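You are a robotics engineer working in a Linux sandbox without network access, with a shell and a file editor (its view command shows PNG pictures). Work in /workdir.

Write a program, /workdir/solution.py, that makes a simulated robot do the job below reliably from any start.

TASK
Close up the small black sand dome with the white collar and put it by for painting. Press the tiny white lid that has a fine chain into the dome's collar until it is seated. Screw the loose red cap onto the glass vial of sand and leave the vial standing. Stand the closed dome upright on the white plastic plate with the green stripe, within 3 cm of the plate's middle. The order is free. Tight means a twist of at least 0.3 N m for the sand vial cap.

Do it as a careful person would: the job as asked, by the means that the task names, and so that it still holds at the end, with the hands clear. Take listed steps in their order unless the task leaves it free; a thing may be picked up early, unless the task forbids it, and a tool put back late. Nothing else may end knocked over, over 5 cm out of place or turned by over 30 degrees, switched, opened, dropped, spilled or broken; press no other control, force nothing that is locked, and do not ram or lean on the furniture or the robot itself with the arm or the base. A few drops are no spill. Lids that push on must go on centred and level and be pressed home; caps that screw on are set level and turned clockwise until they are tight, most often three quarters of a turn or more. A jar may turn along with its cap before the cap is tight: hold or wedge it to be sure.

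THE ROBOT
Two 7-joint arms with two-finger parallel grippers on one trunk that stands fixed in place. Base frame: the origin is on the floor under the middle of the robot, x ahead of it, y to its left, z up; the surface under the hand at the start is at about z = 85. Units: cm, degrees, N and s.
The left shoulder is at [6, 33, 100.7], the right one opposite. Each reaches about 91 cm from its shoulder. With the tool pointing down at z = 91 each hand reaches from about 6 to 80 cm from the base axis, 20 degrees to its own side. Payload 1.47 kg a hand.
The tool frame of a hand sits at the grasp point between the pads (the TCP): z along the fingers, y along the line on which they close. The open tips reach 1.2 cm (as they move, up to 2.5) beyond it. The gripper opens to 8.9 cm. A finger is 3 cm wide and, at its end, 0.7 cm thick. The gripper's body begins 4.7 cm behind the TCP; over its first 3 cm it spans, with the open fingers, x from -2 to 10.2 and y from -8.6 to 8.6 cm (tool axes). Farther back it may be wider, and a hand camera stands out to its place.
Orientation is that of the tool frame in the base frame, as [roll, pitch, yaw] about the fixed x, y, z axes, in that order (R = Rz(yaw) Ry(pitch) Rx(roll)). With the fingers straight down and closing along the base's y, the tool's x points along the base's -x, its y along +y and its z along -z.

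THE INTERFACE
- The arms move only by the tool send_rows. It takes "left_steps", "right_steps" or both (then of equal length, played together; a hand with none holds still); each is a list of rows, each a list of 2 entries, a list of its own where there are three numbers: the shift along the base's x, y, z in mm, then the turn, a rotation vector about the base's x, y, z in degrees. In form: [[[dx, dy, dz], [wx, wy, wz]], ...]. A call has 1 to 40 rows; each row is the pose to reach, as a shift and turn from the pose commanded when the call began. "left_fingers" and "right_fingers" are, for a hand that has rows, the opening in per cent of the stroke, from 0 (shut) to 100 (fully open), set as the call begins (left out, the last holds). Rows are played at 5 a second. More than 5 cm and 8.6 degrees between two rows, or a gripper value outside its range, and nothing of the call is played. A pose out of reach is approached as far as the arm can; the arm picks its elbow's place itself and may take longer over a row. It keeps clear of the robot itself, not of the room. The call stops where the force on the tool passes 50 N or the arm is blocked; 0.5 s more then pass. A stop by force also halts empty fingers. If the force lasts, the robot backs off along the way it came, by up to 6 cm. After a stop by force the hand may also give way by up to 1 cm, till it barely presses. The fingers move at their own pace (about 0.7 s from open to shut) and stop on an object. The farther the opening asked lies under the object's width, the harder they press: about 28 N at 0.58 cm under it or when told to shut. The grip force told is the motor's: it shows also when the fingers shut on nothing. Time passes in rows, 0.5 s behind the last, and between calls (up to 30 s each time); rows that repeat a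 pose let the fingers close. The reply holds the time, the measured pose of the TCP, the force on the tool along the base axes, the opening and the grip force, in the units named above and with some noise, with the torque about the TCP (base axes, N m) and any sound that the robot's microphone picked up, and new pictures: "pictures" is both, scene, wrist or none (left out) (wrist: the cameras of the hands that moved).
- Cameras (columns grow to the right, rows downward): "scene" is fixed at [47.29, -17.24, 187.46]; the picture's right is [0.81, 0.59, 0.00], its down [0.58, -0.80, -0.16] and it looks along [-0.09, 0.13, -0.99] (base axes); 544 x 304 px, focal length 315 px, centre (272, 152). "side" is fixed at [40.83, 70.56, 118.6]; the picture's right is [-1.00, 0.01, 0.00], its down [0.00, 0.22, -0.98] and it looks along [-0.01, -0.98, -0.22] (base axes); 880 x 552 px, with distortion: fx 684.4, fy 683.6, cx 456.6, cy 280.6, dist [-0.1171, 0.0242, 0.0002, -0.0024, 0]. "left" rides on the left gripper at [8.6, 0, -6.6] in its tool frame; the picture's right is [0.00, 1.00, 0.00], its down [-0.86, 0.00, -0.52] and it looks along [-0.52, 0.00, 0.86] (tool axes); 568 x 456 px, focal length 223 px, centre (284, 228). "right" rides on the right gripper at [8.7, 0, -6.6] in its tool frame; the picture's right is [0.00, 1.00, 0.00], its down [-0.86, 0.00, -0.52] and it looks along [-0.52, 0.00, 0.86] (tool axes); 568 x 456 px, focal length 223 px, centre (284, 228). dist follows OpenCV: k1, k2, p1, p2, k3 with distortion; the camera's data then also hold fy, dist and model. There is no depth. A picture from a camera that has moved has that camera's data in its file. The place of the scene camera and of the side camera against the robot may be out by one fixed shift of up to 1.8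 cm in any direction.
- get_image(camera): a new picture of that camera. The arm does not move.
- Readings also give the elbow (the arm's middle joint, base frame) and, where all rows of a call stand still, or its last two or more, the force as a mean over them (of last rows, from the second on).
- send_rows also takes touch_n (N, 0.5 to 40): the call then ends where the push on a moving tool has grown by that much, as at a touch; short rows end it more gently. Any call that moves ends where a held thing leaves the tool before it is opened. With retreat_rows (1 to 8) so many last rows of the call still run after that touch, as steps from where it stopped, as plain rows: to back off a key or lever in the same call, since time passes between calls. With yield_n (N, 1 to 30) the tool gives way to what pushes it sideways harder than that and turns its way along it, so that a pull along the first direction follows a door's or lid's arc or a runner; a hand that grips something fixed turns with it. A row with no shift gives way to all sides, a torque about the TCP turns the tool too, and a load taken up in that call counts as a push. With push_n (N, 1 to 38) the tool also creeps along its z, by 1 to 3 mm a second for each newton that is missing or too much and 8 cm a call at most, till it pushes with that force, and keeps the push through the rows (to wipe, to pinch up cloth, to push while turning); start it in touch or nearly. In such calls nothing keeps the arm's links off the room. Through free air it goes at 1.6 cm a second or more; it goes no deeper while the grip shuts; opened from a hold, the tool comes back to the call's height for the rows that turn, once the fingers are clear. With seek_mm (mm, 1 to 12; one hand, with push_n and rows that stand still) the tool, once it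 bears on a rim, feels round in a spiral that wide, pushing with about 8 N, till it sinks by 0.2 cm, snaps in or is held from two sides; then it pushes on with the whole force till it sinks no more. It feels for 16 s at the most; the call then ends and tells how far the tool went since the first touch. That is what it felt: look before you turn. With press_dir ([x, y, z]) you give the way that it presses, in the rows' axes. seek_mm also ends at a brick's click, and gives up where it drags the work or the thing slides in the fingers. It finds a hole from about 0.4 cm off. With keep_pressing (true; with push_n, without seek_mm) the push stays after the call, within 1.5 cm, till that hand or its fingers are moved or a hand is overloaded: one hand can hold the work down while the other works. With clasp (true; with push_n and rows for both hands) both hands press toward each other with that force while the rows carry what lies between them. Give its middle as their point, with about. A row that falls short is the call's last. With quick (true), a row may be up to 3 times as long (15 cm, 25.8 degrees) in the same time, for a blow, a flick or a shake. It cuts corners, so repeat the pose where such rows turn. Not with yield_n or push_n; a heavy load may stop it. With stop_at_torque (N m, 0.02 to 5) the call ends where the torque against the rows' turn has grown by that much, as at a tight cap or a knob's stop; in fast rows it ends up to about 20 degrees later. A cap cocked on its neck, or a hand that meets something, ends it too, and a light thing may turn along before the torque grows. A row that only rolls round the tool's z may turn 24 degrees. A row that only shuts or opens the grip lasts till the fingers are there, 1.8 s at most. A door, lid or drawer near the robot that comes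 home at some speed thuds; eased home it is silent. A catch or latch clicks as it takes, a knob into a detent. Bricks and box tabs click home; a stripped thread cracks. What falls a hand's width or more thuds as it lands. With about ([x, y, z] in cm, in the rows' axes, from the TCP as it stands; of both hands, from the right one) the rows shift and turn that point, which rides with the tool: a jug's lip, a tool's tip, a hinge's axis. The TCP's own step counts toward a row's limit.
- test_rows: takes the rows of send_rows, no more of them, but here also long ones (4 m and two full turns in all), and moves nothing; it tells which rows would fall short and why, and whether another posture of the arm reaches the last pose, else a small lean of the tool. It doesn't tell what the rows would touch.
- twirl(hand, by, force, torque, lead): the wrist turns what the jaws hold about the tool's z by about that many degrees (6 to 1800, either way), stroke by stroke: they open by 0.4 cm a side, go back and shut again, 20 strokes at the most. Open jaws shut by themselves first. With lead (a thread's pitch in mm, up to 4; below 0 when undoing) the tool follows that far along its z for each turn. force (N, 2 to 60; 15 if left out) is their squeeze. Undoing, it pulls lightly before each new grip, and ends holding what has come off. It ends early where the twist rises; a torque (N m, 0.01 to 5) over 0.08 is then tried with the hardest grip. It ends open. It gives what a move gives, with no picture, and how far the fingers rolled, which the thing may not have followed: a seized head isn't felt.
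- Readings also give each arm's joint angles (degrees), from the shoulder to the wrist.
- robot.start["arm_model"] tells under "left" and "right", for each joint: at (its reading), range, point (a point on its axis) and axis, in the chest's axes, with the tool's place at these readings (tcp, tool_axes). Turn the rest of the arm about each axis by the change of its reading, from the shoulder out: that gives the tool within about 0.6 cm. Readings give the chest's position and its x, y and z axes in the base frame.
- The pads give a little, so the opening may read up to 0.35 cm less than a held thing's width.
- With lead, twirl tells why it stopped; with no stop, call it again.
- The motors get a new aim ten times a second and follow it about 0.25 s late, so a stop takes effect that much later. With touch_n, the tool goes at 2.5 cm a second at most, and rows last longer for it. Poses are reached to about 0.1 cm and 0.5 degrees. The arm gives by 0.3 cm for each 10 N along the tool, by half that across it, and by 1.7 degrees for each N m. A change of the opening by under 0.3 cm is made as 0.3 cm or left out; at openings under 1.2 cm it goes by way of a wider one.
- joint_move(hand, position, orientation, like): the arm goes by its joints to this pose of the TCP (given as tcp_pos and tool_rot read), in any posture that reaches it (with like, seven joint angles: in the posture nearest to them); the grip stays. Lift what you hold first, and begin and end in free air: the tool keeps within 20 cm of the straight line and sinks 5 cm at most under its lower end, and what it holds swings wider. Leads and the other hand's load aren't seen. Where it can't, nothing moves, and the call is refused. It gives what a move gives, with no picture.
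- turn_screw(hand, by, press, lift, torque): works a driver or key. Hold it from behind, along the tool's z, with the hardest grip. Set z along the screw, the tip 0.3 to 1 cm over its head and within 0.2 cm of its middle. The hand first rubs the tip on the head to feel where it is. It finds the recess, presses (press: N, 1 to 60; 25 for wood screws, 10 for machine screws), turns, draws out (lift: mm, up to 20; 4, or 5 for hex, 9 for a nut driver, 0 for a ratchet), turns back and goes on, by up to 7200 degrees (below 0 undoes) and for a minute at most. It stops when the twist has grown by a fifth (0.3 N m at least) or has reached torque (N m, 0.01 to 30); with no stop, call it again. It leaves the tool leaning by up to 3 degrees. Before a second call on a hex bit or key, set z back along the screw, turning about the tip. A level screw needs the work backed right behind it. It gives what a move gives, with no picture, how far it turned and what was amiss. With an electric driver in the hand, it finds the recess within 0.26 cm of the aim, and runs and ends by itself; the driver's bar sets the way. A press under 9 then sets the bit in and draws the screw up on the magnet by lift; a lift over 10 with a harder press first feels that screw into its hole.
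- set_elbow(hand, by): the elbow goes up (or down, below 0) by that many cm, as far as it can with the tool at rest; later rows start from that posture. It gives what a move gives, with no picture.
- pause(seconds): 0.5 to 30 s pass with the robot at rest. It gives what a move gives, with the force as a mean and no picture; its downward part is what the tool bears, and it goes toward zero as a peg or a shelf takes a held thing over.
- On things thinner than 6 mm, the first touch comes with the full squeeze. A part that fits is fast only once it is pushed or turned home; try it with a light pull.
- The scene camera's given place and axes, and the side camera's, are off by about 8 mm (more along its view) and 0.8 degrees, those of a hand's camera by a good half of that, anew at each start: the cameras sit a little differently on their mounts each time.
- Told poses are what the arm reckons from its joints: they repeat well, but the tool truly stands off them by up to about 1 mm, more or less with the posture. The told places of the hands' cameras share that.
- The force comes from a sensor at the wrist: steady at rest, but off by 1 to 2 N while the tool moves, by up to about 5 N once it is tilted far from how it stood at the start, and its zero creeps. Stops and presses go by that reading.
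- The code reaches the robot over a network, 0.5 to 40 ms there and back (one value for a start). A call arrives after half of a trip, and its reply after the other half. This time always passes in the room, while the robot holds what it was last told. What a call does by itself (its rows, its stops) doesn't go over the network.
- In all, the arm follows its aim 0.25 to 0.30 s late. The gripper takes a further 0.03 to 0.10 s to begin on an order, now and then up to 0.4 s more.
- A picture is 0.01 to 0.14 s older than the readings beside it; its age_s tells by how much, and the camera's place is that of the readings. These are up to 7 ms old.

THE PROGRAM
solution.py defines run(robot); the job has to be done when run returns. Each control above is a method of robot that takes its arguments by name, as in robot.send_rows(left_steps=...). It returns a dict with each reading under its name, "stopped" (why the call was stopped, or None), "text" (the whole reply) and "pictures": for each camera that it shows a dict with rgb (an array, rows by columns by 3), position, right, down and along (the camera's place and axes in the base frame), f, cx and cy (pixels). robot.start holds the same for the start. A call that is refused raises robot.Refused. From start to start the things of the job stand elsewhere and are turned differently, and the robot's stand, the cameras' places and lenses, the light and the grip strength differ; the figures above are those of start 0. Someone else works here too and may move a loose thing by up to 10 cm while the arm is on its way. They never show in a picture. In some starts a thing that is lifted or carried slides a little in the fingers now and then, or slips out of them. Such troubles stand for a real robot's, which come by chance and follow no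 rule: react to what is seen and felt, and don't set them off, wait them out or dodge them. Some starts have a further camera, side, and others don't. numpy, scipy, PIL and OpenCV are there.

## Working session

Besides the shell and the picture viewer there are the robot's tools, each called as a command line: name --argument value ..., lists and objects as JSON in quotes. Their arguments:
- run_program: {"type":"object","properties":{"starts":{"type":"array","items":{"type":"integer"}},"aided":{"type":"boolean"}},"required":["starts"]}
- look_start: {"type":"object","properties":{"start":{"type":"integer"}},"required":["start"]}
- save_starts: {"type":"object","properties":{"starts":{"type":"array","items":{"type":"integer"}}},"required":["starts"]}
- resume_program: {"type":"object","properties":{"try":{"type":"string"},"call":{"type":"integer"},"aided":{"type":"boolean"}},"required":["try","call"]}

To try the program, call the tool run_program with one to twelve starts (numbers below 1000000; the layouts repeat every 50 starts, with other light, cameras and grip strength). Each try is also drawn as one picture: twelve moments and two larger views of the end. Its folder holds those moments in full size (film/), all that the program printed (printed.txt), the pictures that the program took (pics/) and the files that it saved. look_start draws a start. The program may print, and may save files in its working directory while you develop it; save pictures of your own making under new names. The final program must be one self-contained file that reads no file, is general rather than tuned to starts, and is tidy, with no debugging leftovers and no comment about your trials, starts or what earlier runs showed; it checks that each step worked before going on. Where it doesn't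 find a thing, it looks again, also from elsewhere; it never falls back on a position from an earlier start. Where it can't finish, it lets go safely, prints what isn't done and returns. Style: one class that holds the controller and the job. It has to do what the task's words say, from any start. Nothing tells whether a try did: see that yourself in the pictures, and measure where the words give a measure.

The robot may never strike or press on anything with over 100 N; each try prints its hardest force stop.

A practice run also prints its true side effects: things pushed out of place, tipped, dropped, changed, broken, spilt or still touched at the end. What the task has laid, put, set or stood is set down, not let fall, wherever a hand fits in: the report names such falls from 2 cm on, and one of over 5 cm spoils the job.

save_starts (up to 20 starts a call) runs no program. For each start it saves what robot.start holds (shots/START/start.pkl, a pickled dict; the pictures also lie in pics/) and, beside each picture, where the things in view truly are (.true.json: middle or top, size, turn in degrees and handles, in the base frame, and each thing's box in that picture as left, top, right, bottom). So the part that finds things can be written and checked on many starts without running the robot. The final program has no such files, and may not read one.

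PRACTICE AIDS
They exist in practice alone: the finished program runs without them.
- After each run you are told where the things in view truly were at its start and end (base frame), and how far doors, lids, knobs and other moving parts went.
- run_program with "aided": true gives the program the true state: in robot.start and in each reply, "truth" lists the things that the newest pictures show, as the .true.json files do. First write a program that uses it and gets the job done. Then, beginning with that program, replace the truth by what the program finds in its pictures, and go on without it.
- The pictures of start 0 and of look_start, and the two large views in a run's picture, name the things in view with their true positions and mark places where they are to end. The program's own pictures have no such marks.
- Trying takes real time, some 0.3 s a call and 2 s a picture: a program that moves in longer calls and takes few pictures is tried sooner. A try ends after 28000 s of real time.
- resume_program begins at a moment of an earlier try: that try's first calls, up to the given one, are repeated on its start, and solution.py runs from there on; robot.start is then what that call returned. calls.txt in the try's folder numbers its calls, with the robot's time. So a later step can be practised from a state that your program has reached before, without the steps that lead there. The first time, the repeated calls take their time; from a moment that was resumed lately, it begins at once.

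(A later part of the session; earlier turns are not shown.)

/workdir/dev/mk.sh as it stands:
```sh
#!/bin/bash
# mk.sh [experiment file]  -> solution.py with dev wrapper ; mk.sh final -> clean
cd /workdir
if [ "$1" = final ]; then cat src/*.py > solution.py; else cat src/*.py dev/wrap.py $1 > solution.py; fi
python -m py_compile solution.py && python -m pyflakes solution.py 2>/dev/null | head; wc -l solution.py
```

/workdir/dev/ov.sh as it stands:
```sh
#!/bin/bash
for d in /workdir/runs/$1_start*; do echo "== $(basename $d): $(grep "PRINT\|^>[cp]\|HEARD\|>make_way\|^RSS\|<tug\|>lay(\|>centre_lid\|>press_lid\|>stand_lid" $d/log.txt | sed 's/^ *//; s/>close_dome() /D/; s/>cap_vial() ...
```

```bash
cd /workdir; cat src/7_lid.py src/8_vial.py src/9_run.py
```

```text
    # ---- the lid ----

    @staticmethod
    def upright(axis, yaw):
        """The tool's angles that stand this axis of its frame upright."""
        return np.array([yaw, np.clip(-np.degrees(np.arcsin(axis[0])), -62, 45), np.degrees(np.arctan2(axis[1], abs(axis[2])))])

    def watch_posts(self, collar):
        """Two poses from which the right camera sees the collar from the side, with their cost."""
        posts, total = [], 0
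        for wanted in (-105, -55):
            options = []
            for bearing, slope in itertools.product(range(-125, -19, 5), (60, 52, 44, 30)):
                angles = np.array([bearing - 90, 0, 5 - slope])
                place = collar + UP + 13 * heading(bearing, slope) - attitude(angles) @ [8.6, 0, -6.6]
                if all(35 <= abs(angles[0] - other[0]) <= 60 for _, other in posts):
                    options.append((place, angles, (60 - slope) / 4 + abs(bearing - wanted) / 30))
            place, angles, cost = self.choose("right", 0, options)
            if place is None:
                return [], cost
            posts, total = posts + [(place, angles)], total + cost
        return posts, total

    def dome_hindrance(self):
        """The cost of working on the dome where it stands."""
        collar = np.append(self.places["dome"][:2], self.table + 4.35)
        self.map_room(("dome",))
        cost = self.choose("left", 2.5, [(collar + 2.7 * UP, np.array([LID_YAW, 0, 0]), 0)])[2]
        self.map_room()
        return cost + self.watch_posts(collar)[1] / 2 + 10 * max(0, 1.5 - self.ease("left", collar, 12))

    def watch(self, posts, earlier=()):
        """Pictures from the posts and from the left hand, with the cameras' places shifted as for earlier ones."""
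        order, views = sorted(range(2), key=lambda k: abs(posts[k][1][0] - self.aim["right"][1][0])), {}
        for k in order:
            if np.linalg.norm(self.aim["right"][0] - posts[k][0]) > 0.1:
                self.travel("right", *posts[k], 0)
            views[k] = self.look("right")
        views = [views[0], views[1], self.look("left")]
        for view in views:
            view.free = self.free_pixels(view, 1)
        for view, before in zip(views, earlier):
            view.drift = before.drift
        return views

    def align(self, views, collar):
        """Shift the cameras' places till the views agree on the collar. Returns where that is."""
        found, _ = self.find_collar(views[:2], collar, 0.6)
        if np.linalg.norm((found - collar)[:2]) > 0.55:
            collar = np.append(found[:2], collar[2])
        for view in views:
            found, merit = self.find_collar([view], collar)
            if merit > 0.35:
                view.drift = collar - found
            elif view.hand == "right":
                raise self.Setback("the dome is not where it was")
        return collar

    def find_held_lid(self, views):
        """Correct where the lid is in the fingers by what the views show."""
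        held, (place, axes) = self.held["left"], self.pose("left")
        lid, _ = self.climb(self.judge(views, LID, None), self.carried("left", held),
                            np.array([0.15, 0.15, 0.15, 120, 8]), [0.1, 0.1, 0.1, 0, 0])
        held.spot, held.axis = (lid[:3] - place) @ axes, heading(lid[3], lid[4]) @ axes

    def bar_judge(self, views):
        """A function that tells, for each view, how well thin lines in it fit poses of the bar at the chain's end."""
        images = [cv2.GaussianBlur(np.dstack([view.log, np.float32(view.free)]), (0, 0), 0.7) for view in views]
        marks = np.linspace(-1.4, 1.4, 28)
        weights = np.select([abs(marks) < 0.15, abs(marks) < 1.05], [0, 1], -0.6)

        def merits(poses):
            points, found = poses[:, None, :3] + heading(poses[:, 3], poses[:, 4])[:, None] * marks[:, None], []
            for view, image in zip(views, images):
                pixels = self.project(view, points)
                span = pixels[:, -1:] - pixels[:, :1] + 1e-6
                on, *beside = (self.sample(image, pixels + unit(span)[..., ::-1] * [far, -far]) for far in (0, 3, -3))
                ridge = np.linalg.norm(on[..., :3] - np.array(beside)[..., :3], axis=3).min(0)
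                found.append((ridge / (ridge + 0.15) - 0.35) * on[..., 3] @ weights * np.linalg.norm(span[:, 0], axis=1) / 900)
            return np.array(found)

        return merits

    def find_bar(self, views, guess):
        """The middle of the hanging bar, and the way to its lower end."""
        merits = self.bar_judge(views)
        found = [self.climb(merits, np.append(guess, [bearing, 105]), np.array([0.18, 0.18, 0.18, 15, 20]), [0.2, 0.2, 0.2, 0, 0])
                 for bearing in range(0, 360, 30)]
        bar, _ = max(found, key=lambda fitted: fitted[1])
        along = heading(bar[3], bar[4])
        return bar[:3], along * -np.sign(along[2])

    def find_collar(self, views, collar, doubt=0.17):
        found, merit = self.climb(self.judge(views, COLLAR, "white"), np.append(collar, [0, 0]),
                                  np.array([doubt, doubt, 0.15, 0, 0]), 0.004 / np.array([doubt, doubt, 0.15, 1, 1]) ** 2)
        return found[:3], merit

    def tug(self, over, collar):
        """Raise the lid bit by bit. Returns whether the chain stirs the dome, which shows that the bar is inside."""
        seen = []
        for height in (-1.2, *np.arange(-0.7, 0.6, 0.15)):
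            self.move("left", over + height * UP, step=0.1, hold=3)
            view = self.look("right")
            seen.append(self.project(view, self.find_collar([view], collar)[0]))
            if np.linalg.norm(seen[-1] - seen[0]) > 2.5:
                self.move("left", over - 1.2 * UP, step=0.08, hold=5)
                return True
        return False

    def thread_lid(self, collar):
        """Let the bar down through the collar, lower end first, and stand the lid on the collar's rim."""
        held, (posts, _) = self.held["left"], self.watch_posts(collar)
        if not posts:
            raise self.Setback("the right hand finds no place to watch the collar from")
        angles = self.upright(held.axis, LID_YAW)
        over = collar + CHAIN * UP - attitude(angles) @ held.spot
        if held.free:
            self.travel("left", over + 2.2 * UP, angles)
        else:
            self.shift("left", 0.9 * UP, step=0.2)
            for yaw in (self.aim["left"][1][0], LID_YAW):
                self.move("left", collar + (CHAIN - 1.2) * UP, [yaw, *angles[1:]], step=0.2, turn=5, spot=held.spot)
            views = self.watch(posts)
            collar = self.align(views, collar)
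            self.threaded = self.threaded or self.tug(over, collar)
        paths = iter(THREADING[:1] * 2 + THREADING[1:] + THREADING)
        while not self.threaded:
            held.free, path = True, next(paths, None)
            if path is None:
                raise self.Setback("the bar does not go through the collar")
            self.move("left", over + 1.8 * UP, step=0.3, hold=25)
            views = self.watch(posts)
            collar = self.align(views, collar)
            bar, low = self.find_bar(views, self.aim["left"][0] + attitude(angles) @ held.spot - CHAIN * UP)
            over, way = self.aim["left"][0] + collar - bar, [np.concatenate(self.aim["left"])]
            for along, height, step in path:
                way.extend(self.line(way[-1], np.append(over + along * low * [1, 1, 0] + height * UP, angles), step))
            held.free = False
            self.follow("left", np.array(way[1:]), hold=15)
            self.threaded = self.tug(over, collar)
        self.stand_lid(self.watch(posts, views), collar)

    def stand_lid(self, views, collar):
        """Stand the lid on the collar, too far off its middle to tip in, and toward where the fingers hang lowest."""
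        collar, _ = self.find_collar(views, collar)
        self.find_held_lid(views)
        held = self.held["left"]
        angles = self.upright(held.axis, LID_YAW)
        place = collar + PLUG * UP - attitude(angles) @ held.spot
        aside = 0.48 * unit(0.04 * heading(next(self.sides)) - attitude(angles)[:, 2] * [1, 1, 0])
        self.move("left", place + aside / 2 + 0.7 * UP, angles, step=0.2, turn=3)
        self.move("left", place + aside + 0.25 * UP, step=0.08)
        self.move("left", place + aside - 0.4 * UP, step=0.05, touch_n=2)
        self.let_go("left")

    def lid_on_dome(self, collar, covered):
        """The lid's pose, if the last close views show it on the collar or hanging from it."""
        if covered:
            rests, found = [(0.35, PLUG, 0)], []
        elif "lid" in self.places and np.linalg.norm(self.places["lid"][:2] - collar[:2]) < 6:
            rests, found = [(1.5, 0.2, 70), (2.3, -0.9, 120)], [(None, 0.25)]
        else:
            return None
        merits = self.judge(self.views, LID, "white")
        for (out, height, tilt), bearing in itertools.product(rests, range(0, 360, 60)):
            lid, merit = self.climb(merits, np.append(collar + out * heading(bearing) + height * UP, [bearing, tilt]),
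                                    np.array([0.15, 0.15, 0.1, 30, 8 * (out > 1)]) * (1 + out), [0.02, 0.02, 0.2, 0, 0])
            if covered or heading(lid[3])[:2] @ (lid[:2] - collar[:2]) * np.sign(lid[4]) > 0.9:
                found.append((lid, merit))
        return max(found, key=lambda fitted: fitted[1])[0]

    def guide(self, edge, angles, origin, path, most):
        """Lead the lid's edge, a point in the tool frame, along a path. Gives up where the push has grown by so much."""
        pushes = []
        for along, height, tilt in path:
            place = origin + along * heading(angles[0]) + height * UP
            self.move("left", place, angles - [0, tilt, 0], step=0.04, turn=1.5, spot=edge, hold=3)
            pushes.append(self.state["left_contact_force"][2])
            if pushes[-1] > pushes[0] + most:
                return False
        return True

    def centre_lid(self, collar, lid):
        """Take the lid where it stands on the rim, dip its edge into the collar, and level it while that draws the dome."""
        self.pick("left", "lid", lid, under="dome")
        (place, axes), angles = self.pose("left"), self.aim["left"][1]
        edge = (np.append(lid[:2], collar[2]) + LID[0, 1] * heading(angles[0]) - place) @ axes * [1, 0, 1]
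        for offset in [0, *0.13 * heading(angles[0] + np.array([300, 60, 180, 250, 110, 0]))]:
            self.shift("left", 0.6 * UP, step=0.2)
            if self.guide(edge, angles, collar + offset, DIPPING, 1.5):
                if self.guide(edge, angles, collar + offset, LEVELLING, 4):
                    return self.let_go("left")
                break
        self.thread_lid(collar)

    def push_down(self, collar, force):
        """Come down on the dome with the shut fingers. Returns how high over the collar their tips came to rest."""
        level, angles = collar + tip_reach(0) * UP, np.array([self.inward("left", collar), 0, 0])
        self.travel("left", level + 2.6 * UP, angles, 0)
        touched = self.move("left", level + 1.6 * UP, step=0.4, touch_n=4, hold=3)
        if touched or not self.move("left", level - (0.6 + force / 25) * UP, step=0.08, touch_n=force):
            raise self.Setback("the dome is not where it was")
        height = self.pose("left")[0][2] - level[2]
        self.shift("left", 2.6 * UP, step=0.8)
        return height

    def feel_collar(self, collar):
        """Touch the open collar, and correct by that the heights that the pictures give."""
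        error = self.push_down(collar, 2)
        if abs(error) > 0.4:
            raise self.Setback("the collar is not as high as it looks")
        self.table, self.rim = self.table + error, collar[2] + error
        for hand in SIDE:
            self.fit_mount(hand, self.matches[hand])
        return collar + error * UP

    def press_lid(self, collar):
        """Press the lid till it snaps in, and feel whether it then stands as low as a seated one."""
        for force in (12, 20, 30):
            self.push_down(collar, force)
            if "snap" in self.sound:
                break
        self.seated = 0.5 < self.push_down(collar, 2) < 0.85 and ("snap" in self.sound or self.tried[-2:] == ["press"] * 2)

    def close_dome(self):
        """One round of closing the dome, begun with a look at how far that has got. Returns whether it is closed."""
        collar = self.locate("left", "dome")[:3]
        covered = self.shows(collar, "white")
        if covered and self.seated:
            return True
        if covered and self.rim:
            collar = np.append(collar[:2], self.rim)
        lid = self.lid_on_dome(collar, covered)
        if lid is None:
            self.locate("left", "vial")
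        if self.dome_hindrance() > HINDRANCE:
            self.make_way(self.dome_hindrance, dome=[])
        elif lid is None:
            collar = self.feel_collar(collar)
            self.take("left", "lid")
            self.threaded, self.tried = False, []
            self.thread_lid(collar)
        elif not (covered and self.threaded):
            self.pick("left", "lid", lid, under="dome")
            self.thread_lid(collar)
        elif np.linalg.norm(lid[:2] - collar[:2]) > 0.17 and self.tried[-3:] != ["centre"] * 3:
            self.tried.append("centre")
            self.centre_lid(collar, lid)
        elif self.tried[-1:] == ["press"] and (lid[2] > collar[2] + 0.46 or self.tried[-2:] == ["press"] * 2):
            self.tried.append("lift")
            self.pick("left", "lid", np.append(lid[:2], [collar[2] + 0.55, 0, 0]), "dome", [50 + next(self.sides) / 2])
            self.thread_lid(collar)
        else:
            self.tried.append("press")
            self.press_lid(collar)
        return False

    def put_dome_by(self):
        """One round of standing the dome on the plate. Returns whether it stands there."""
        plate, dome = self.locate("right", "plate"), self.locate("right", "dome")
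        if np.linalg.norm(dome[:2] - plate[:2]) < 1.5:
            return True
        self.locate("right", "vial")
        self.carry("dome", [(plate, 0)])
        return False

    # ---- the vial ----

    def side_grasp(self, vial):
        """How the left hand can hold the vial from the side and leave the right wrist room to turn, with the cost."""
        options = []
        for yaw in np.arange(203 - self.inward("right", vial), self.inward("left", vial) - 25, 3):
            angles = np.array([yaw, -75, 0])
            place = vial[:3] + 3.6 * UP - 1.6 * attitude(angles)[:, 2]
            cramped = max(0, self.spare_reach("left", place + 6 * heading(yaw), angles) - 33)
            options.append((place, angles, (140 - yaw) / 30 + cramped / 2 + 20 * max(0, -self.ease("right", vial, 12))))
        self.map_room(("vial", "cap"))
        grasp = self.choose("left", 4.5, options, way=None)
        self.map_room()
        return grasp

    def hold_vial(self, vial, place, angles):
        self.travel("left", place + 6 * heading(angles[0]), angles, 4.5)
        self.confirm("left", "vial", vial)
        if self.move("left", place, step=0.4, touch_n=6):
            raise self.Setback("something is in the way of the vial")
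        self.fingers("left", 3.2)
        self.fingers("left", 0)
        if not self.holds("left", "vial"):
            raise self.Setback("the fingers missed the vial")

    def set_cap(self, vial, angles):
        """Feel for the vial's rim with the held cap, then for its neck, and leave the cap on the thread."""
        place = vial[:3] + 7.15 * UP - attitude(angles) @ self.held["right"].spot
        self.travel("right", place + 2 * UP + 0.6 * attitude(angles)[:, 1], angles)
        if not self.shift("right", -3 * UP, step=0.08, touch_n=2):
            raise self.Setback("the cap did not meet the vial")
        if not self.feel_in("right", np.append(place[:2], self.pose("right")[0][2]), 0.2):
            raise self.Setback("the cap does not go over the vial's neck")
        self.held["right"].free = False
        self.shift("right", -UP, step=0.08, touch_n=3)
        self.let_go("right")

    def examine_cap(self, vial, yaws):
        """The pose of the cap on the vial, as the right camera sees it."""
        views = []
        for yaw in yaws:
            self.move("right", vial[:3] + 12 * UP, np.array([yaw, 0, 0]), gap=6)
            views.append(self.look("right"))
        merits = self.judge(views, CAP, "red")
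        found = [self.climb(merits, np.append(vial[:3] + 6.7 * UP, [bearing, 0]), np.array([0.2, 0.2, 0.2, 30, 5]))
                 for bearing in (0, 60, 120)]
        cap, merit = max(found, key=lambda fitted: fitted[1])
        if merit < 0.25:
            raise self.Setback("the cap is not on the vial")
        return cap

    def tighten(self, cap, first, last):
        """Turn the cap clockwise in strokes between two yaws, and in small steps once it is snug, till it is tight."""
        thing, snug = THINGS["cap"], False
        place = cap[:3] + (tip_reach(thing.width) - thing.depth) * UP
        self.move("right", place + 2 * UP, np.array([first, 0, 0]), gap=3.8)
        if self.move("right", place, step=0.2, touch_n=3):
            raise self.Setback("something is in the way of the cap")
        for _ in range(int(480 / (first - last)) + 1):
            slack = self.state["right_ft_torque"][2]
            self.fingers("right", 0)
            if not self.holds("right", "cap"):
                raise self.Setback("the fingers missed the cap")
            if not snug:
                end = place - PITCH * (first - last) / 360 * UP
                snug = self.move("right", end, np.array([last, 0, 0]), turn=4, stop_at_torque=0.15)
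            if snug:
                for step in range(int((self.aim["right"][1][0] - last + 3) / 1.4)):
                    self.move("right", angles=self.aim["right"][1] - [1.4, 0, 0], hold=2)
                    twist = self.state["right_ft_torque"][2] - slack
                    if twist >= TWIST:
                        return
                    if step > 4 and twist < 0.12:
                        snug = False
                        break
            place = place - PITCH * (first - self.aim["right"][1][0]) / 360 * UP
            self.fingers("right", 3.8)
            self.move("right", place, np.array([first, 0, 0]))
        raise self.Setback("the cap does not get tight")

    def cap_vial(self):
        """One round of capping the vial. Returns whether it stands there with its cap tight."""
        vial = self.locate("left", "vial")
        capped = self.shows(vial[:3] + 7.1 * UP, "red")
        if capped and self.tight:
            return True
        place, angles, hindrance = self.side_grasp(vial)
        if hindrance > HINDRANCE:
            self.make_way(lambda: self.side_grasp(self.places["vial"])[2], dome=[(self.locate("right", "plate"), -20)], vial=[])
            return False
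        middle = angles[0] - 360
        first, last = middle + 40, max(middle - 40, -150 - self.inward("right", vial))
        level = np.array([(first + last) / 2, 0, 0])
        if not capped:
            self.take("right", "cap")
        self.travel("right", vial[:3] - 15 * heading(middle) + 11 * UP, level)
        self.hold_vial(vial, place, angles)
        if not capped:
            self.set_cap(vial, level)
        cap = self.examine_cap(vial, (last, level[0], first))
        if abs(cap[4]) > 9 or cap[2] > self.table + 7.0:
            self.pick("right", "cap", cap, under="vial", yaws=[level[0]])
            raise self.Setback("the cap does not sit on the thread")
        self.tighten(cap, first, last)
        self.let_go("right")
        self.tight = self.examine_cap(vial, (last, level[0], first))[2] < self.table + 6.7
        self.park("right")
        self.let_go("left")
        return False

    # ---- the whole job ----

    def recover(self):
        """Free both hands: set down what can be carried, and let go of the rest where it is."""
        self.misses, self.chosen = self.misses + self.chosen, []
        for hand in ("right", "left"):
            held = self.held[hand]
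            self.aim_here(hand)
            if held and held.free and self.holds(hand, held.name):
                held.free = False
                self.shift(hand, 1.5 * UP, step=0.4)
            else:
                with contextlib.suppress(self.Setback):
                    self.let_go(hand)
                self.unwind(hand)
        for hand in SIDE:
            if self.held[hand]:
                self.park(OTHER[hand])
                self.lay(hand, self.free_spots(hand, self.aim[hand][0]))
        self.upset = False

    def insist(self, step, rounds):
        """Repeat a step, with a recovery after each setback, till it reports that its work is done."""
        for _ in range(rounds):
            try:
                if self.upset:
                    self.recover()
                if step():
                    return True
            except (self.Setback, self.robot.Refused, LookupError, ValueError, cv2.error) as trouble:
                print(f"Setback: {trouble}")
                self.upset = True
        return False

    def stand_clear(self):
        for hand in SIDE:
            self.park(hand)
        return True

    def run(self):
        self.insist(self.take_stock, 3)
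        steps = [(self.close_dome, "the dome is not closed"), (self.cap_vial, "the vial's cap is not tight"),
                 (self.put_dome_by, "the dome does not stand on the plate")]
        undone = [complaint for step, complaint in steps if not self.insist(step, 20)]
        self.insist(self.stand_clear, 3)
        print("Not done: " + "; ".join(undone) + "." if undone else "All done.")


def run(robot):
    Job(robot).run()
```

```bash
cd /workdir; cat dev/ov2.sh dev/lg.sh dev/tr.sh; cat dev/wrap.py; dev/mk.sh
```

```text
#!/bin/bash
/workdir/dev/ov.sh $1 | cut -c1-700
for d in /workdir/runs/$1_start*; do echo "$(basename $d | sed 's/.*start//') guide $(grep "<guide" $d/log.txt | sed 's/.*= \(.\).*/\1/' | tr -d '\n') push $(grep "<push_down" $d/log.txt | sed 's/.*= \([-0-9.]*\).*/\1/' | tr '\n' ' ') rim $(grep "<feel_collar" $d/log.txt | sed 's/.* \(8[0-9.]*\) *\].*/\1/' | tr '\n' ' ') T $(python -c "import pickle;print(round(pickle.load(open('$d/state.pkl','rb'))['table'],2))") $(/workdir/dev/tr.sh $(basename $d) lid | tail -1 | cut -d' ' -f4-) $(/workdir/dev/tr.sh $(basename $d) cap | tail -1| cut -d' ' -f4-)"; done
#!/bin/bash
# compact log view: lg.sh rundir [from-pattern]
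awk -v p="${2:-.}" '$0~p{f=1} f' /workdir/runs/$1/log.txt | grep -v "look \|<find(\|>inspect\|<inspect\|>locate\|set_elbow\|joint_move\|>survey\|^left_\|>let_go\|has_chain\|>confirm\|>side_grasp\|<side_grasp\|>find_\|>watch\|<watch\|<pick\|<take\|>lid_on\|>examine_cap\|the torque grew" | sed 's/  */ /g; s/\[ /[/g; s/ 0\. 0\. \]/]/g; s/ ([0-9.]*s)$//' | cut -c1-${3:-130}
#!/bin/bash
# tr.sh rundir "name|name" from to : truth changes over looks
python - "$@" <<'P'
import sys,re
d,names=sys.argv[1],sys.argv[2].split('|'); a=int(sys.argv[3]) if len(sys.argv)>3 else 0; b=int(sys.argv[4]) if len(sys.argv)>4 else 9999
last={}
for l in open(f'/workdir/runs/{d}/log.txt'):
    m=re.match(r'\s*look (\w) v(\d+)',l)
    if not m or not a<=int(m[2])<=b: continue
    out=''
    for n in names:
        t=re.search(r'\['+n+r' (\[.*?\])( tilt=\d+| axis=\[.*?\])?',l)
        if t and last.get(n)!=t[0]: last[n]=t[0]; out+=' '+t[0][1:].replace(', ',' ')
    if out: print(m[1],m[2],out)
P


# ======== dev wrapper ========
import sys, pickle, time, traceback, functools, os
np.set_printoptions(precision=2, suppress=True, linewidth=220)
LOG = open('log.txt', 'w')
def log(*a):
    LOG.write(" ".join(map(str, a)) + "\n"); LOG.flush()
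def brief(v):
    if isinstance(v, SimpleNamespace): return f'<v{getattr(v,"n","")}>'
    if isinstance(v, np.ndarray): return str(v.round(2)).replace('\n','') if v.size < 13 else f'<{v.shape}>'
    if isinstance(v, (list, tuple)): return '(' + ','.join(brief(x) for x in v[:4]) + (')' if len(v) < 5 else '..)') if len(v) < 15 else f'<{len(v)}>'
    if isinstance(v, (float, np.floating)): return f'{v:.2f}'
    return getattr(v, '__name__', str(v))[:60]
class Spy:
    KEEP = ('sand dome', 'sand vial', 'sand vial cap', 'chained dome lid', 'lid chain toggle', 'styrene plate')
    def __init__(s, robot):
        s.r = robot; s.start = robot.start; s.Refused = robot.Refused; s.calls = 0; s.q = [0]; s.t = 0; s.T = {}; s.note(robot.start)
    def note(s, r):
        s.now = {t['name']: t for t in r.get('truth') or [] if t['name'] in s.KEEP and 'centre' in t}; s.T.update(s.now)
    def __getattr__(s, n):
        def call(**k):
            r = getattr(s.r, n)(**k); s.calls += 1
            if r.get('truth'): s.note(r)
            if n in ('set_elbow', 'joint_move'): log('      ', n, np.round(s.q).astype(int), np.round(r[k['hand'] + '_joint angles']).astype(int), r[k['hand'] + '_elbow'], r['clock'] - s.t)
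            if 'clock' in r and n == 'send_rows': s.t = r['clock']; s.q = r[('left' if 'left_steps' in k else 'right') + '_joint angles']
            if r.get('heard'): log('      HEARD', r['heard'])
            if r.get('stopped') and 'as was asked' not in r['stopped']: log('      STOP', s.calls, r['stopped'][:150])
            return r
        return call
def truth(J, *names):
    return ' '.join(f"[{n.split()[-1]} {t['centre']}" + ''.join(f' {k}={t[k]}' for k in ('tilt', 'axis') if k in t) + ']' for n, t in J.robot.now.items() if not names or n.split()[-1] in names)
DEPTH = [0]
def traced(name):
    f = getattr(Job, name)
    @functools.wraps(f)
    def g(self, *a, **k):
        t = time.process_time(); quiet = name in QUIET
        if not quiet: log('  ' * DEPTH[0] + f'>{name}{brief(a)} #{self.robot.calls} t={self.state["clock"]:.0f}')
        DEPTH[0] += 1
        try: r = f(self, *a, **k)
        except Exception as e:
            log('  ' * DEPTH[0] + f'!{name} {e!r} #{self.robot.calls}'); raise
        finally: DEPTH[0] -= 1
        if quiet or r is not None: log('  ' * DEPTH[0] + f'<{name}{brief(a) if quiet else ""} = {brief(r)} ({time.process_time() - t:.1f}s)')
        return r
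    setattr(Job, name, g)
QUIET = 'find choose has_chain shows'.split()
SKIP = 'fit_mount ease lift rest carried orient_cap note round_about grasps twist find_collar insist run spot fit calibrate bar_judge span Setback line follow upright carry spare_reach route lid_grasps pose gap aim_here move shift fingers holds reaches inward straighten park look take_in free_pixels camera project plane flatten grain match_table sweep fuse cell map_room skin leeway clearance travel likeness section band oblong sample outline judge climb candidates scan'.split()
for _n, _f in list(vars(Job).items()):
    if not _n.startswith('_') and _n not in SKIP and type(_f).__name__ == 'function': traced(_n)
_look = Job.look
def look(self, hand):
    p = self.robot.get_image(camera=hand)['pictures'][hand]; v = self.take_in(hand, p); v.n = self.robot.calls
    pickle.dump((p, self.robot.now, {k: x for k, x in self.state.items() if k not in ('pictures', 'truth')}, hand, dict(self.mount), self.table), open(f'v{v.n}.pkl', 'wb'))
    log('  ' * DEPTH[0] + f'look {hand[0]} v{v.n}', brief(np.concatenate(self.aim[hand]).round(1)), truth(self, *SHOW))
    return v
Job.look = look
_move = Job.follow
def move(self, hand, *a, **k):
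    try: r = _move(self, hand, *a, **k); return r
    finally:
        S = self.state
        if VERBOSE or sys.exc_info()[0] or k.keys() & {'touch_n', 'stop_at_torque'} or sys._getframe(1).f_code.co_name in ('feel_in',) or sys._getframe(2).f_code.co_name == 'guide' or sys._getframe(2).f_code.co_name == 'tighten' or np.linalg.norm(S[hand + '_contact_force']) > 6:
            log('  ' * DEPTH[0] + f'mv {hand[0]} #{self.robot.calls}', S[hand + '_tcp_pos'], brief(self.aim[hand][1].round()), 'F', S[hand + '_contact_force'], 'Tz', S[hand + '_ft_torque'][2], 'g', S[hand + '_finger_gap'], S[hand + '_finger_force'], 'stop' if S['stopped'] else '', np.round(S[hand + '_joint angles']).astype(int) if VERBOSE or sys.exc_info()[0] else '', brief(a[0][-1].round(1)) if sys.exc_info()[0] else '', S['text'][:200] if sys.exc_info()[0] else '')
Job.follow = move
import builtins
def print(*a):
    log('PRINT', *a)
    if not str(a[0]).startswith(('Setback','The lid may')): builtins.print(*a)
_climb = Job.climb
def climb(self, *a, **k):
    r = _climb(self, *a, **k)
    if sys._getframe(1).f_code.co_name in CLIMBS or sys._getframe(2).f_code.co_name in CLIMBS: log('  ' * DEPTH[0] + 'climb', brief(r))
    return r
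Job.climb = climb
CLIMBS = ('confirm', 'find_bar_x', 'examine_cap', 'find_held_lid', 'align')
VERBOSE = False; SHOW = ()
def run(robot):
    J = Job(Spy(robot))
    try: main(J)
    except Exception: log(traceback.format_exc()); print(traceback.format_exc().splitlines()[-1][:150])
    import resource; log('RSS', resource.getrusage(0).ru_maxrss // 1024, 'CPU', time.process_time())
    state = {k: v for k, v in vars(J).items() if k in ('mount', 'table', 'relief', 'places', 'aim')}
    pickle.dump(state, open('state.pkl', 'wb'))
_holds = Job.holds
def holds(self, hand, name):
    r = _holds(self, hand, name); log('  ' * DEPTH[0] + 'holds', name, r, self.gap(hand), self.state[hand + '_finger_force']); return r
Job.holds = holds
def main(J): J.run()
def restore(J, d):
    vars(J).update({k: v for k, v in pickle.load(open(f'/workdir/runs/{d}/state.pkl', 'rb')).items() if k != 'aim'}); J.map_room()
    for h in SIDE:
        J.aim[h] = None, np.array([160. * SIDE[h], 0, 0]); J.aim_here(h)
def zf(J, h='left'):
    S = J.state; return f"{np.array(S[h + '_tcp_pos'])} F{np.array(S.get(h + '_mean force', S[h + '_contact_force']))} g{S[h + '_finger_gap']}"
1412 solution.py
```

run_program --starts '[122,123,124,125,126,127,128,129]' --aided true

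```text
start 122: the program ran to its end; ended at 675 s after 271 calls; force stops 0; side effects: none; picture: runs/063_start122/film.png
truly, at the start (base frame, cm): sand dome middle [45.0, -11.7, 87.2], turned 112.0 degrees; sand vial middle [43.0, -21.8, 88.3], turned 51.0 degrees; styrene plate middle [36.9, 1.2, 85.2], turned 113.0 degrees; sand vial cap middle [51.0, -23.0, 85.5], turned -90.0 degrees; pin vice middle [56.7, -15.3, 85.4], turned 84.0 degrees; fine paint brush middle [59.9, -27.3, 85.3], turned 82.0 degrees; brass wire offcut middle [56.0, -3.5, 85.2], turned -88.0 degrees; soft dusting brush middle [64.5, -29.0, 85.5], turned 96.0 degrees; sanding block middle [61.0, -45.0, 86.5], turned -82.0 degrees; engine black jar lid middle [70.0, -18.0, 88.8], turned -90.0 degrees; ruled memo pad middle [64.7, 13.5, 85.2], turned -128.0 degrees; steam dome middle [69.4, 10.6, 89.4], turned -124.0 degrees; engine black paint jar middle [70.0, -18.0, 87.0], turned -90.0 degrees; red marking pen middle [63.7, 22.6, 85.3], turned 136.0 degrees; lid chain toggle middle [66.9, 15.4, 85.6], turned to -9.2 degrees (shut 0.0, open 110.0); needle file middle [56.7, 33.5, 85.1], turned -86.0 degrees
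truly, at the end (base frame, cm): sand dome middle [36.9, 1.2, 87.5], turned 110.0 degrees; sand vial middle [42.9, -21.8, 88.3], turned 50.0 degrees; styrene plate middle [36.9, 1.2, 85.2], turned 113.0 degrees; sand vial cap middle [42.9, -21.8, 91.4], turned -104.0 degrees; needle file middle [56.7, 33.5, 85.1], turned -86.0 degrees; sanding block middle [61.0, -45.0, 86.5], turned -82.0 degrees; fine paint brush middle [59.9, -27.3, 85.3], turned 82.0 degrees; silicone lid mould middle [63.0, 35.0, 86.6], turned -90.0 degrees; part-a bottle cap middle [71.5, 45.0, 95.8], turned -80.0 degrees; soft dusting brush middle [64.5, -29.0, 85.5], turned 96.0 degrees; pin vice middle [56.7, -15.3, 85.4], turned 84.0 degrees; mixing cup middle [61.0, 62.5, 87.4], turned -90.0 degrees
truly, parts that move: lid chain toggle turns from 0 (shut) to 110 (open) degrees: -9.2 at the start, -34.4 to 10.3 on the way, -0.1 at the end; parts box lid turns from 0 (shut) to 105 (open) degrees: -0 at the start, -0 to -0 on the way, -0 at the end; smokebox door turns from 0 (shut) to 100 (open) degrees: 0 at the start, 0 to 0 on the way, 0 at the end; leading wheels turns from 0 (shut) to 360 (open) degrees: -0 at the start, -0 to -0 on the way, -0 at the end; first driving wheels turns from 0 (shut) to 360 (open) degrees: -0 at the start, -0 to -0 on the way, -0 at the end; first lid chain link turns from 0 (shut) to 110 (open) degrees: -47.8 at the start, -65.9 to -47.4 on the way, -47.4 at the end
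All done.

start 123: the program ran to its end; ended at 733 s after 304 calls; force stops 0; side effects: none; picture: runs/063_start123/film.png
truly, at the start (base frame, cm): sand dome middle [36.7, 10.9, 87.2], turned 145.0 degrees; sand vial middle [51.9, -27.5, 88.3], turned 21.0 degrees; styrene plate middle [37.0, -11.6, 85.2], turned 8.0 degrees; pin vice middle [56.7, -10.3, 85.4], turned 84.0 degrees; ruled memo pad middle [64.7, 18.5, 85.2], turned -128.0 degrees; sand vial cap middle [51.0, -18.0, 85.5], turned -90.0 degrees; steam dome middle [69.4, 15.6, 89.4], turned -124.0 degrees; red marking pen middle [63.7, 27.6, 85.3], turned 136.0 degrees; chained dome lid middle [68.6, 21.3, 86.0], turned 19.0 degrees; glue cap middle [72.2, 23.7, 92.0], turned -78.0 degrees; needle file middle [56.7, 38.5, 85.1], turned -86.0 degrees; small parts bag middle [67.4, 26.4, 85.2]; fine paint brush middle [59.9, -22.3, 85.3], turned 82.0 degrees; glue bottle middle [72.2, 23.7, 89.1], turned -78.0 degrees; cement brush cap middle [75.6, 18.7, 88.3], turned -94.0 degrees; engine black jar lid middle [70.0, -13.0, 88.8], turned -90.0 degrees
truly, at the end (base frame, cm): sand dome middle [37.2, -11.6, 87.5], turned 167.0 degrees; sand vial middle [52.0, -27.5, 88.3], turned 21.0 degrees; styrene plate middle [37.0, -11.6, 85.2], turned 8.0 degrees; sand vial cap middle [52.0, -27.5, 91.4], turned -84.0 degrees; needle file middle [56.7, 38.5, 85.1], turned -86.0 degrees; lid blank middle [58.0, 49.0, 85.5], turned -90.0 degrees; sanding block middle [61.0, -40.0, 86.5], turned -82.0 degrees; silicone lid mould middle [63.0, 40.0, 86.6], turned -90.0 degrees; lid blank middle [59.5, 53.5, 85.5], turned -90.0 degrees; raw lid casting middle [58.0, 58.5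, 85.7], turned -90.0 degrees; fine paint brush middle [59.9, -22.3, 85.3], turned 82.0 degrees; red marking pen middle [63.7, 27.6, 85.3], turned 136.0 degrees; part-a bottle cap middle [71.5, 50.0, 95.8], turned -80.0 degrees; raw lid casting middle [59.5, 62.5, 85.7], turned -90.0 degrees
truly, parts that move: parts box lid turns from 0 (shut) to 105 (open) degrees: -0 at the start, -0 to -0 on the way, -0 at the end; smokebox door turns from 0 (shut) to 100 (open) degrees: 0 at the start, 0 to 0 on the way, 0 at the end; first driving wheels turns from 0 (shut) to 360 (open) degrees: -0 at the start, -0 to -0 on the way, -0 at the end; leading wheels turns from 0 (shut) to 360 (open) degrees: -0 at the start, -0 to -0 on the way, -0 at the end; lid chain toggle turns from 0 (shut) to 110 (open) degrees: -9.2 at the start, -30.4 to 10.6 on the way, 2.2 at the end; first lid chain link turns from 0 (shut) to 110 (open) degrees: -44.2 at the start, -48.5 to -44.2 on the way, -44.3 at the end; bench lamp switch turns from -24 (shut) to 24 (open) degrees: 24 at the start, 24 to 24 on the way, 24 at the end; near coupling rod turns from 0 (shut) to 360 (open) degrees: 0 at the start, 0 to 0 on the way, 0 at the end
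All done.

start 124: the program ran to its end; ended at 859 s after 382 calls; force stops 0; side effects: none; picture: runs/063_start124/film.png
truly, at the start (base frame, cm): sand dome middle [48.0, 8.1, 87.2], turned 169.0 degrees; sand vial middle [31.6, 8.1, 88.3], turned 35.0 degrees; styrene plate middle [48.0, -24.0, 85.2], turned 117.0 degrees; brass wire offcut middle [56.0, 6.5, 85.2], turned -88.0 degrees; sand vial cap middle [51.0, -13.0, 85.5], turned -90.0 degrees; pin vice middle [56.7, -5.3, 85.4], turned 84.0 degrees; ruled memo pad middle [64.7, 23.5, 85.2], turned -128.0 degrees; fine paint brush middle [59.9, -17.3, 85.3], turned 82.0 degrees; steam dome middle [69.4, 20.6, 89.4], turned -124.0 degrees; lid chain toggle middle [66.9, 25.4, 85.6], turned to -9.2 degrees (shut 0.0, open 110.0); red marking pen middle [63.7, 32.6, 85.3], turned 136.0 degrees; chained dome lid middle [68.6, 26.3, 86.0], turned 19.0 degrees; soft dusting brush middle [64.5, -19.0, 85.5], turned 96.0 degrees; glue cap middle [72.2, 28.7, 92.0], turned -78.0 degrees; needle file middle [56.7, 43.5, 85.1], turned -86.0 degrees; small parts bag middle [67.4, 31.4, 85.2]
truly, at the end (base frame, cm): sand dome middle [48.1, -23.9, 87.5], turned 176.0 degrees; sand vial middle [31.5, 8.1, 88.3], turned 30.0 degrees; styrene plate middle [48.0, -24.0, 85.2], turned 117.0 degrees; chained dome lid middle [48.1, -23.9, 89.5], turned 30.0 degrees; lid chain toggle middle [48.3, -23.9, 86.6], turned to -43.9 degrees (shut 0.0, open 110.0); needle file middle [56.7, 43.5, 85.1], turned -86.0 degrees; sand vial cap middle [31.5, 8.1, 91.4], turned 125.0 degrees; sanding block middle [61.0, -35.0, 86.5], turned -82.0 degrees; silicone lid mould middle [63.0, 45.0,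 86.6], turned -90.0 degrees; red marking pen middle [63.7, 32.6, 85.3], turned 136.0 degrees; bench rag middle [64.3, -52.3, 85.1], its own corners [[56.7, -44.6, 85.1], [57.8, -60.4, 85.2], [71.5, -59.7, 85.1], [70.4, -44.0, 85.1]], 100% lying open; fine paint brush middle [59.9, -17.3, 85.3], turned 82.0 degrees
truly, parts that move: lid chain toggle turns from 0 (shut) to 110 (open) degrees: -9.2 at the start, -45.1 to 19.3 on the way, -43.9 at the end; locomotive bell turns from 0 (shut) to 50 (open) degrees: 0 at the start, 0 to 0 on the way, 0 at the end; smokebox door turns from 0 (shut) to 100 (open) degrees: 0 at the start, 0 to 0 on the way, 0 at the end; parts box lid turns from 0 (shut) to 105 (open) degrees: -0 at the start, -0 to -0 on the way, -0 at the end
All done.

start 125: the program ran to its end; ended at 714 s after 309 calls; force stops 0; side effects: none; picture: runs/063_start125/film.png
truly, at the start (base frame, cm): sand dome middle [46.4, 2.1, 87.2], turned -80.0 degrees; sand vial middle [47.6, 13.3, 88.3], turned -93.0 degrees; styrene plate middle [34.7, -28.1, 85.2], turned 5.0 degrees; sand vial cap middle [51.0, -23.0, 85.5], turned -90.0 degrees; pin vice middle [56.7, -15.3, 85.4], turned 84.0 degrees; brass wire offcut middle [56.0, -3.5, 85.2], turned -88.0 degrees; fine paint brush middle [59.9, -27.3, 85.3], turned 82.0 degrees; needle file middle [56.7, 33.5, 85.1], turned -86.0 degrees; red marking pen middle [63.7, 22.6, 85.3], turned 136.0 degrees; engine black jar lid middle [70.0, -18.0, 88.8], turned -90.0 degrees; soft dusting brush middle [64.5, -29.0, 85.5], turned 96.0 degrees; ruled memo pad middle [64.7, 13.5, 85.2], turned -128.0 degrees; engine black paint jar middle [70.0, -18.0, 87.0], turned -90.0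 degrees; lid chain toggle middle [66.9, 15.4, 85.6], turned to -9.2 degrees (shut 0.0, open 110.0); silicone lid mould middle [63.0, 35.0, 86.6], turned -90.0 degrees; steam dome middle [69.4, 10.6, 89.4], turned -124.0 degrees
truly, at the end (base frame, cm): sand dome middle [34.8, -28.2, 87.5], turned -107.0 degrees; sand vial middle [47.7, 13.3, 88.3], turned -94.0 degrees; styrene plate middle [34.7, -28.1, 85.2], turned 5.0 degrees; chained dome lid middle [34.8, -28.2, 89.6], turned -142.0 degrees; lid chain toggle middle [34.6, -28.3, 86.7], turned to -110.0 degrees (shut 0.0, open 110.0); sand vial cap middle [47.7, 13.3, 91.4], turned -71.0 degrees; needle file middle [56.7, 33.5, 85.1], turned -86.0 degrees; sanding block middle [61.0, -45.0, 86.5], turned -82.0 degrees; lid blank middle [59.5, 48.5, 85.5], turned -90.0 degrees; raw lid casting middle [58.0, 53.5, 85.7], turned -90.0 degrees; fine paint brush middle [59.9, -27.3, 85.3], turned 82.0 degrees; silicone lid mould middle [63.0, 35.0, 86.6], turned -90.0 degrees; soft dusting brush middle [64.5, -29.0, 85.5], turned 96.0 degrees; pin vice middle [56.7, -15.3, 85.4], turned 84.0 degrees; mixing cup middle [61.0, 62.5, 87.4], turned -90.0 degrees
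truly, parts that move: lid chain toggle turns from 0 (shut) to 110 (open) degrees: -9.2 at the start, -110 to 11.3 on the way, -110 at the end; parts box lid turns from 0 (shut) to 105 (open) degrees: -0 at the start, -0 to -0 on the way, -0 at the end; leading wheels turns from 0 (shut) to 360 (open) degrees: -0 at the start, -0 to -0 on the way, -0 at the end; first driving wheels turns from 0 (shut) to 360 (open) degrees: -0 at the start, -0 to -0 on the way, -0 at the end; smokebox door turns from 0 (shut) to 100 (open) degrees: 0 at the start, 0 to 0 on the way, 0 at the end; first lid chain link turns from 0 (shut) to 110 (open) degrees: -44 at the start, -52.8 to 110 on the way, -21.3 at the end
All done.

start 126: the program ran to its end; ended at 721 s after 316 calls; force stops 0; side effects: none; picture: runs/063_start126/film.png
truly, at the start (base frame, cm): sand dome middle [34.3, -0.4, 87.2], turned 158.0 degrees; sand vial middle [31.6, 10.3, 88.3], turned 170.0 degrees; styrene plate middle [34.1, -23.0, 85.2], turned -141.0 degrees; sand vial cap middle [46.0, -18.0, 85.5], turned -90.0 degrees; pin vice middle [51.7, -10.3, 85.4], turned 84.0 degrees; fine paint brush middle [54.9, -22.3, 85.3], turned 82.0 degrees; steam dome middle [64.4, 15.6, 89.4], turned -124.0 degrees; ruled memo pad middle [59.7, 18.5, 85.2], turned -128.0 degrees; soft dusting brush middle [59.5, -24.0, 85.5], turned 96.0 degrees; engine black jar lid middle [65.0, -13.0, 88.8], turned -90.0 degrees; glue cap middle [67.2, 23.7, 92.0], turned -78.0 degrees; red marking pen middle [58.7, 27.6, 85.3], turned 136.0 degrees; chained dome lid middle [63.6, 21.3, 86.0], turned 19.0 degrees; engine black paint jar middle [65.0, -13.0, 87.0], turned -90.0 degrees;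 needle file middle [51.7, 38.5, 85.1], turned -86.0 degrees; small parts bag middle [62.4, 26.4, 85.2]
truly, at the end (base frame, cm): sand dome middle [34.3, -23.0, 87.5], turned 160.0 degrees; sand vial middle [31.6, 10.4, 88.3], turned 170.0 degrees; styrene plate middle [34.1, -23.0, 85.2], turned -141.0 degrees; chained dome lid middle [34.2, -23.0, 89.5], turned -120.0 degrees; needle file middle [51.7, 38.5, 85.1], turned -86.0 degrees; lid blank middle [53.0, 49.0, 85.5], turned -90.0 degrees; sanding block middle [56.0, -40.0, 86.5], turned -82.0 degrees; sand vial cap middle [31.6, 10.4, 91.4], turned -83.0 degrees; silicone lid mould middle [58.0, 40.0, 86.6], turned -90.0 degrees; lid blank middle [54.5, 53.5, 85.5], turned -90.0 degrees; raw lid casting middle [53.0, 58.5, 85.7], turned -90.0 degrees; fine paint brush middle [54.9, -22.3, 85.3], turned 82.0 degrees; part-a bottle cap middle [66.5, 50.0, 95.8], turned -80.0 degrees; red marking pen middle [58.7, 27.6, 85.3], turned 136.0 degrees; raw lid casting middle [54.5, 62.5, 85.7], turned -90.0 degrees; soft dusting brush middle [59.5, -24.0, 85.5], turned 96.0 degrees
truly, parts that move: parts box lid turns from 0 (shut) to 105 (open) degrees: -0 at the start, -0 to -0 on the way, -0 at the end; smokebox door turns from 0 (shut) to 100 (open) degrees: 0 at the start, 0 to 0 on the way, 0 at the end; first driving wheels turns from 0 (shut) to 360 (open) degrees: -0 at the start, -0 to -0 on the way, -0 at the end; leading wheels turns from 0 (shut) to 360 (open) degrees: -0 at the start, -0 to -0 on the way, -0 at the end; lid chain toggle turns from 0 (shut) to 110 (open) degrees: -9.2 at the start, -44.4 to 18.2 on the way, -40 at the end; second lid chain link turns from 0 (shut) to 110 (open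) degrees: -0.1 at the start, -0.4 to -0.1 on the way, -0.4 at the end; first lid chain link turns from 0 (shut) to 110 (open) degrees: -46.7 at the start, -47.8 to -45.5 on the way, -45.5 at the end
All done.

start 127: the program ran to its end; ended at 717 s after 304 calls; force stops 0; side effects: none; picture: runs/063_start127/film.png
truly, at the start (base frame, cm): sand dome middle [51.5, -11.8, 87.2], turned 143.0 degrees; sand vial middle [57.3, 8.0, 88.3], turned -102.0 degrees; styrene plate middle [40.8, -7.1, 85.2], turned 173.0 degrees; sand vial cap middle [56.0, -23.0, 85.5], turned -90.0 degrees; pin vice middle [61.7, -15.3, 85.4], turned 84.0 degrees; brass wire offcut middle [61.0, -3.5, 85.2], turned -88.0 degrees; needle file middle [61.7, 33.5, 85.1], turned -86.0 degrees; fine paint brush middle [64.9, -27.4, 85.3], turned 82.0 degrees; ruled memo pad middle [69.7, 13.5, 85.2], turned -128.0 degrees; red marking pen middle [68.7, 22.6, 85.3], turned 136.0 degrees; steam dome middle [74.4, 10.6, 89.4], turned -124.0 degrees; soft dusting brush middle [69.5, -29.0, 85.5], turned 96.0 degrees; chained dome lid middle [73.6, 16.3, 86.0], turned 19.0 degrees
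truly, at the end (base frame, cm): sand dome middle [40.8, -7.0, 87.5], turned 151.0 degrees; sand vial middle [57.4, 8.0, 88.3], turned -102.0 degrees; styrene plate middle [40.8, -7.1, 85.2], turned 173.0 degrees; chained dome lid middle [40.8, -6.9, 89.5], turned -107.0 degrees; needle file middle [61.7, 33.5, 85.1], turned -86.0 degrees; lid blank middle [63.0, 44.0, 85.5], turned -90.0 degrees; sanding block middle [66.0, -45.0, 86.5], turned -82.0 degrees; lid blank middle [64.5, 48.5, 85.5], turned -90.0 degrees; raw lid casting middle [63.0, 53.5, 85.7], turned -90.0 degrees; fine paint brush middle [64.9, -27.4, 85.3], turned 82.0 degrees
truly, parts that move: lid chain toggle turns from 0 (shut) to 110 (open) degrees: -9.2 at the start, -40.7 to 64.3 on the way, -40.5 at the end; smokebox door turns from 0 (shut) to 100 (open) degrees: 0 at the start, 0 to 0 on the way, 0 at the end; leading wheels turns from 0 (shut) to 360 (open) degrees: -0 at the start, -0 to -0 on the way, -0 at the end; parts box lid turns from 0 (shut) to 105 (open) degrees: -0 at the start, -0 to -0 on the way, -0 at the end; first lid chain link turns from 0 (shut) to 110 (open) degrees: -43.7 at the start, -47.2 to -40.8 on the way, -44.1 at the end; second lid chain link turns from 0 (shut) to 110 (open) degrees: -0 at the start, -0.2 to -0 on the way, 0 at the end
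All done.

start 128: the program ran to its end; ended at 665 s after 284 calls; force stops 0; side effects: none; picture: runs/063_start128/film.png
truly, at the start (base frame, cm): sand dome middle [45.0, 8.0, 87.2], turned 62.0 degrees; sand vial middle [39.6, -17.9, 88.3], turned 61.0 degrees; styrene plate middle [35.8, 8.7, 85.2], turned -108.0 degrees; sand vial cap middle [51.0, -13.0, 85.5], turned -90.0 degrees; brass wire offcut middle [56.0, 6.5, 85.2], turned -88.0 degrees; pin vice middle [56.7, -5.3, 85.4], turned 84.0 degrees; fine paint brush middle [60.0, -17.3, 85.3], turned 82.0 degrees; soft dusting brush middle [64.5, -19.0, 85.5], turned 96.0 degrees; ruled memo pad middle [64.7, 23.5, 85.2], turned -128.0 degrees; steam dome middle [69.4, 20.6, 89.4], turned -124.0 degrees; engine black jar lid middle [70.0, -8.0, 88.8], turned -90.0 degrees; sanding block middle [61.0, -35.0, 86.5], turned -82.0 degrees; engine black paint jar middle [70.0, -8.0, 87.0], turned -90.0 degrees; red marking pen middle [63.7, 32.6, 85.3], turned 136.0 degrees; chained dome lid middle [68.6, 26.3, 86.0], turned 19.0 degrees; glue cap middle [72.2, 28.7, 92.0], turned -78.0 degrees
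truly, at the end (base frame, cm): sand dome middle [35.7, 8.7, 87.5], turned 57.0 degrees; sand vial middle [39.5, -17.9, 88.3], turned 61.0 degrees; styrene plate middle [35.8, 8.7, 85.2], turned -108.0 degrees; sand vial cap middle [39.5, -17.9, 91.4], turned -97.0 degrees; needle file middle [56.7, 43.5, 85.1], turned -86.0 degrees; sanding block middle [61.0, -35.0, 86.5], turned -82.0 degrees; lid blank middle [58.0, 54.0, 85.5], turned -90.0 degrees; silicone lid mould middle [63.0, 45.0, 86.6], turned -90.0 degrees; red marking pen middle [63.7, 32.6, 85.3], turned 136.0 degrees; lid blank middle [59.5, 58.5, 85.5], turned -90.0 degrees; bench rag middle [64.3, -52.2, 85.1], its own corners [[56.7, -44.6, 85.1], [57.8, -60.3, 85.2], [71.6, -59.7, 85.1], [70.4, -44.0, 85.1]], 100% lying open; raw lid casting middle [58.0, 63.5, 85.7], turned -90.0 degrees; fine paint brush middle [60.0, -17.3, 85.3], turned 82.0 degrees
truly, parts that move: locomotive bell turns from 0 (shut) to 50 (open) degrees: 0 at the start, 0 to 0 on the way, 0 at the end; smokebox door turns from 0 (shut) to 100 (open) degrees: 0 at the start, 0 to 0 on the way, 0 at the end; lid chain toggle turns from 0 (shut) to 110 (open) degrees: -9.2 at the start, -9.8 to 26.7 on the way, 1.8 at the end; parts box lid turns from 0 (shut) to 105 (open) degrees: -0 at the start, -0 to -0 on the way, -0 at the end; first lid chain link turns from 0 (shut) to 110 (open) degrees: -42.2 at the start, -42.6 to -41.9 on the way, -42.6 at the end; bench lamp switch turns from -24 (shut) to 24 (open) degrees: 24 at the start, 24 to 24 on the way, 24 at the end
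All done.

start 129: the program ran to its end; ended at 663 s after 269 calls; force stops 0; side effects: none; picture: runs/063_start129/film.png
truly, at the start (base frame, cm): sand dome middle [56.2, 11.1, 87.2], turned 106.0 degrees; sand vial middle [48.4, -20.7, 88.3], turned -62.0 degrees; styrene plate middle [42.5, 11.6, 85.2], turned -81.0 degrees; sand vial cap middle [56.0, -13.0, 85.5], turned -90.0 degrees; pin vice middle [61.7, -5.3, 85.4], turned 84.0 degrees; ruled memo pad middle [69.7, 23.5, 85.2], turned -128.0 degrees; needle file middle [61.7, 43.5, 85.1], turned -86.0 degrees; fine paint brush middle [64.9, -17.4, 85.3], turned 82.0 degrees; red marking pen middle [68.7, 32.6, 85.3], turned 136.0 degrees; steam dome middle [74.4, 20.6, 89.4], turned -124.0 degrees; chained dome lid middle [73.6, 26.3, 86.0], turned 19.0 degrees; small parts bag middle [72.4, 31.4, 85.2]; glue cap middle [77.2, 28.7, 92.0], turned -78.0 degrees; soft dusting brush middle [69.5, -19.0, 85.5], turned 96.0 degrees; silicone lid mould middle [68.0, 45.0, 86.6], turned -90.0 degrees; sanding block middle [66.0, -35.0, 86.5], turned -82.0 degrees
truly, at the end (base frame, cm): sand dome middle [42.6, 11.4, 87.5], turned 107.0 degrees; sand vial middle [48.3, -20.7, 88.3], turned -60.0 degrees; styrene plate middle [42.6, 11.6, 85.2], turned -81.0 degrees; sand vial cap middle [48.3, -20.7, 91.4], turned -83.0 degrees; chained dome lid middle [42.6, 11.4, 89.5], turned -113.0 degrees; needle file middle [61.7, 43.5, 85.1], turned -86.0 degrees; sanding block middle [66.0, -35.0, 86.5], turned -82.0 degrees; lid blank middle [63.0, 54.0, 85.5], turned -90.0 degrees
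truly, parts that move: locomotive bell turns from 0 (shut) to 50 (open) degrees: 0 at the start, 0 to 0 on the way, 0 at the end; smokebox door turns from 0 (shut) to 100 (open) degrees: 0 at the start, 0 to 0 on the way, 0 at the end; lid chain toggle turns from 0 (shut) to 110 (open) degrees: -9.2 at the start, -41.9 to 13 on the way, -41.9 at the end; parts box lid turns from 0 (shut) to 105 (open) degrees: -0 at the start, -0 to -0 on the way, -0 at the end; bench lamp switch turns from -24 (shut) to 24 (open) degrees: 24 at the start, 24 to 24 on the way, 24 at the end
All done.
```

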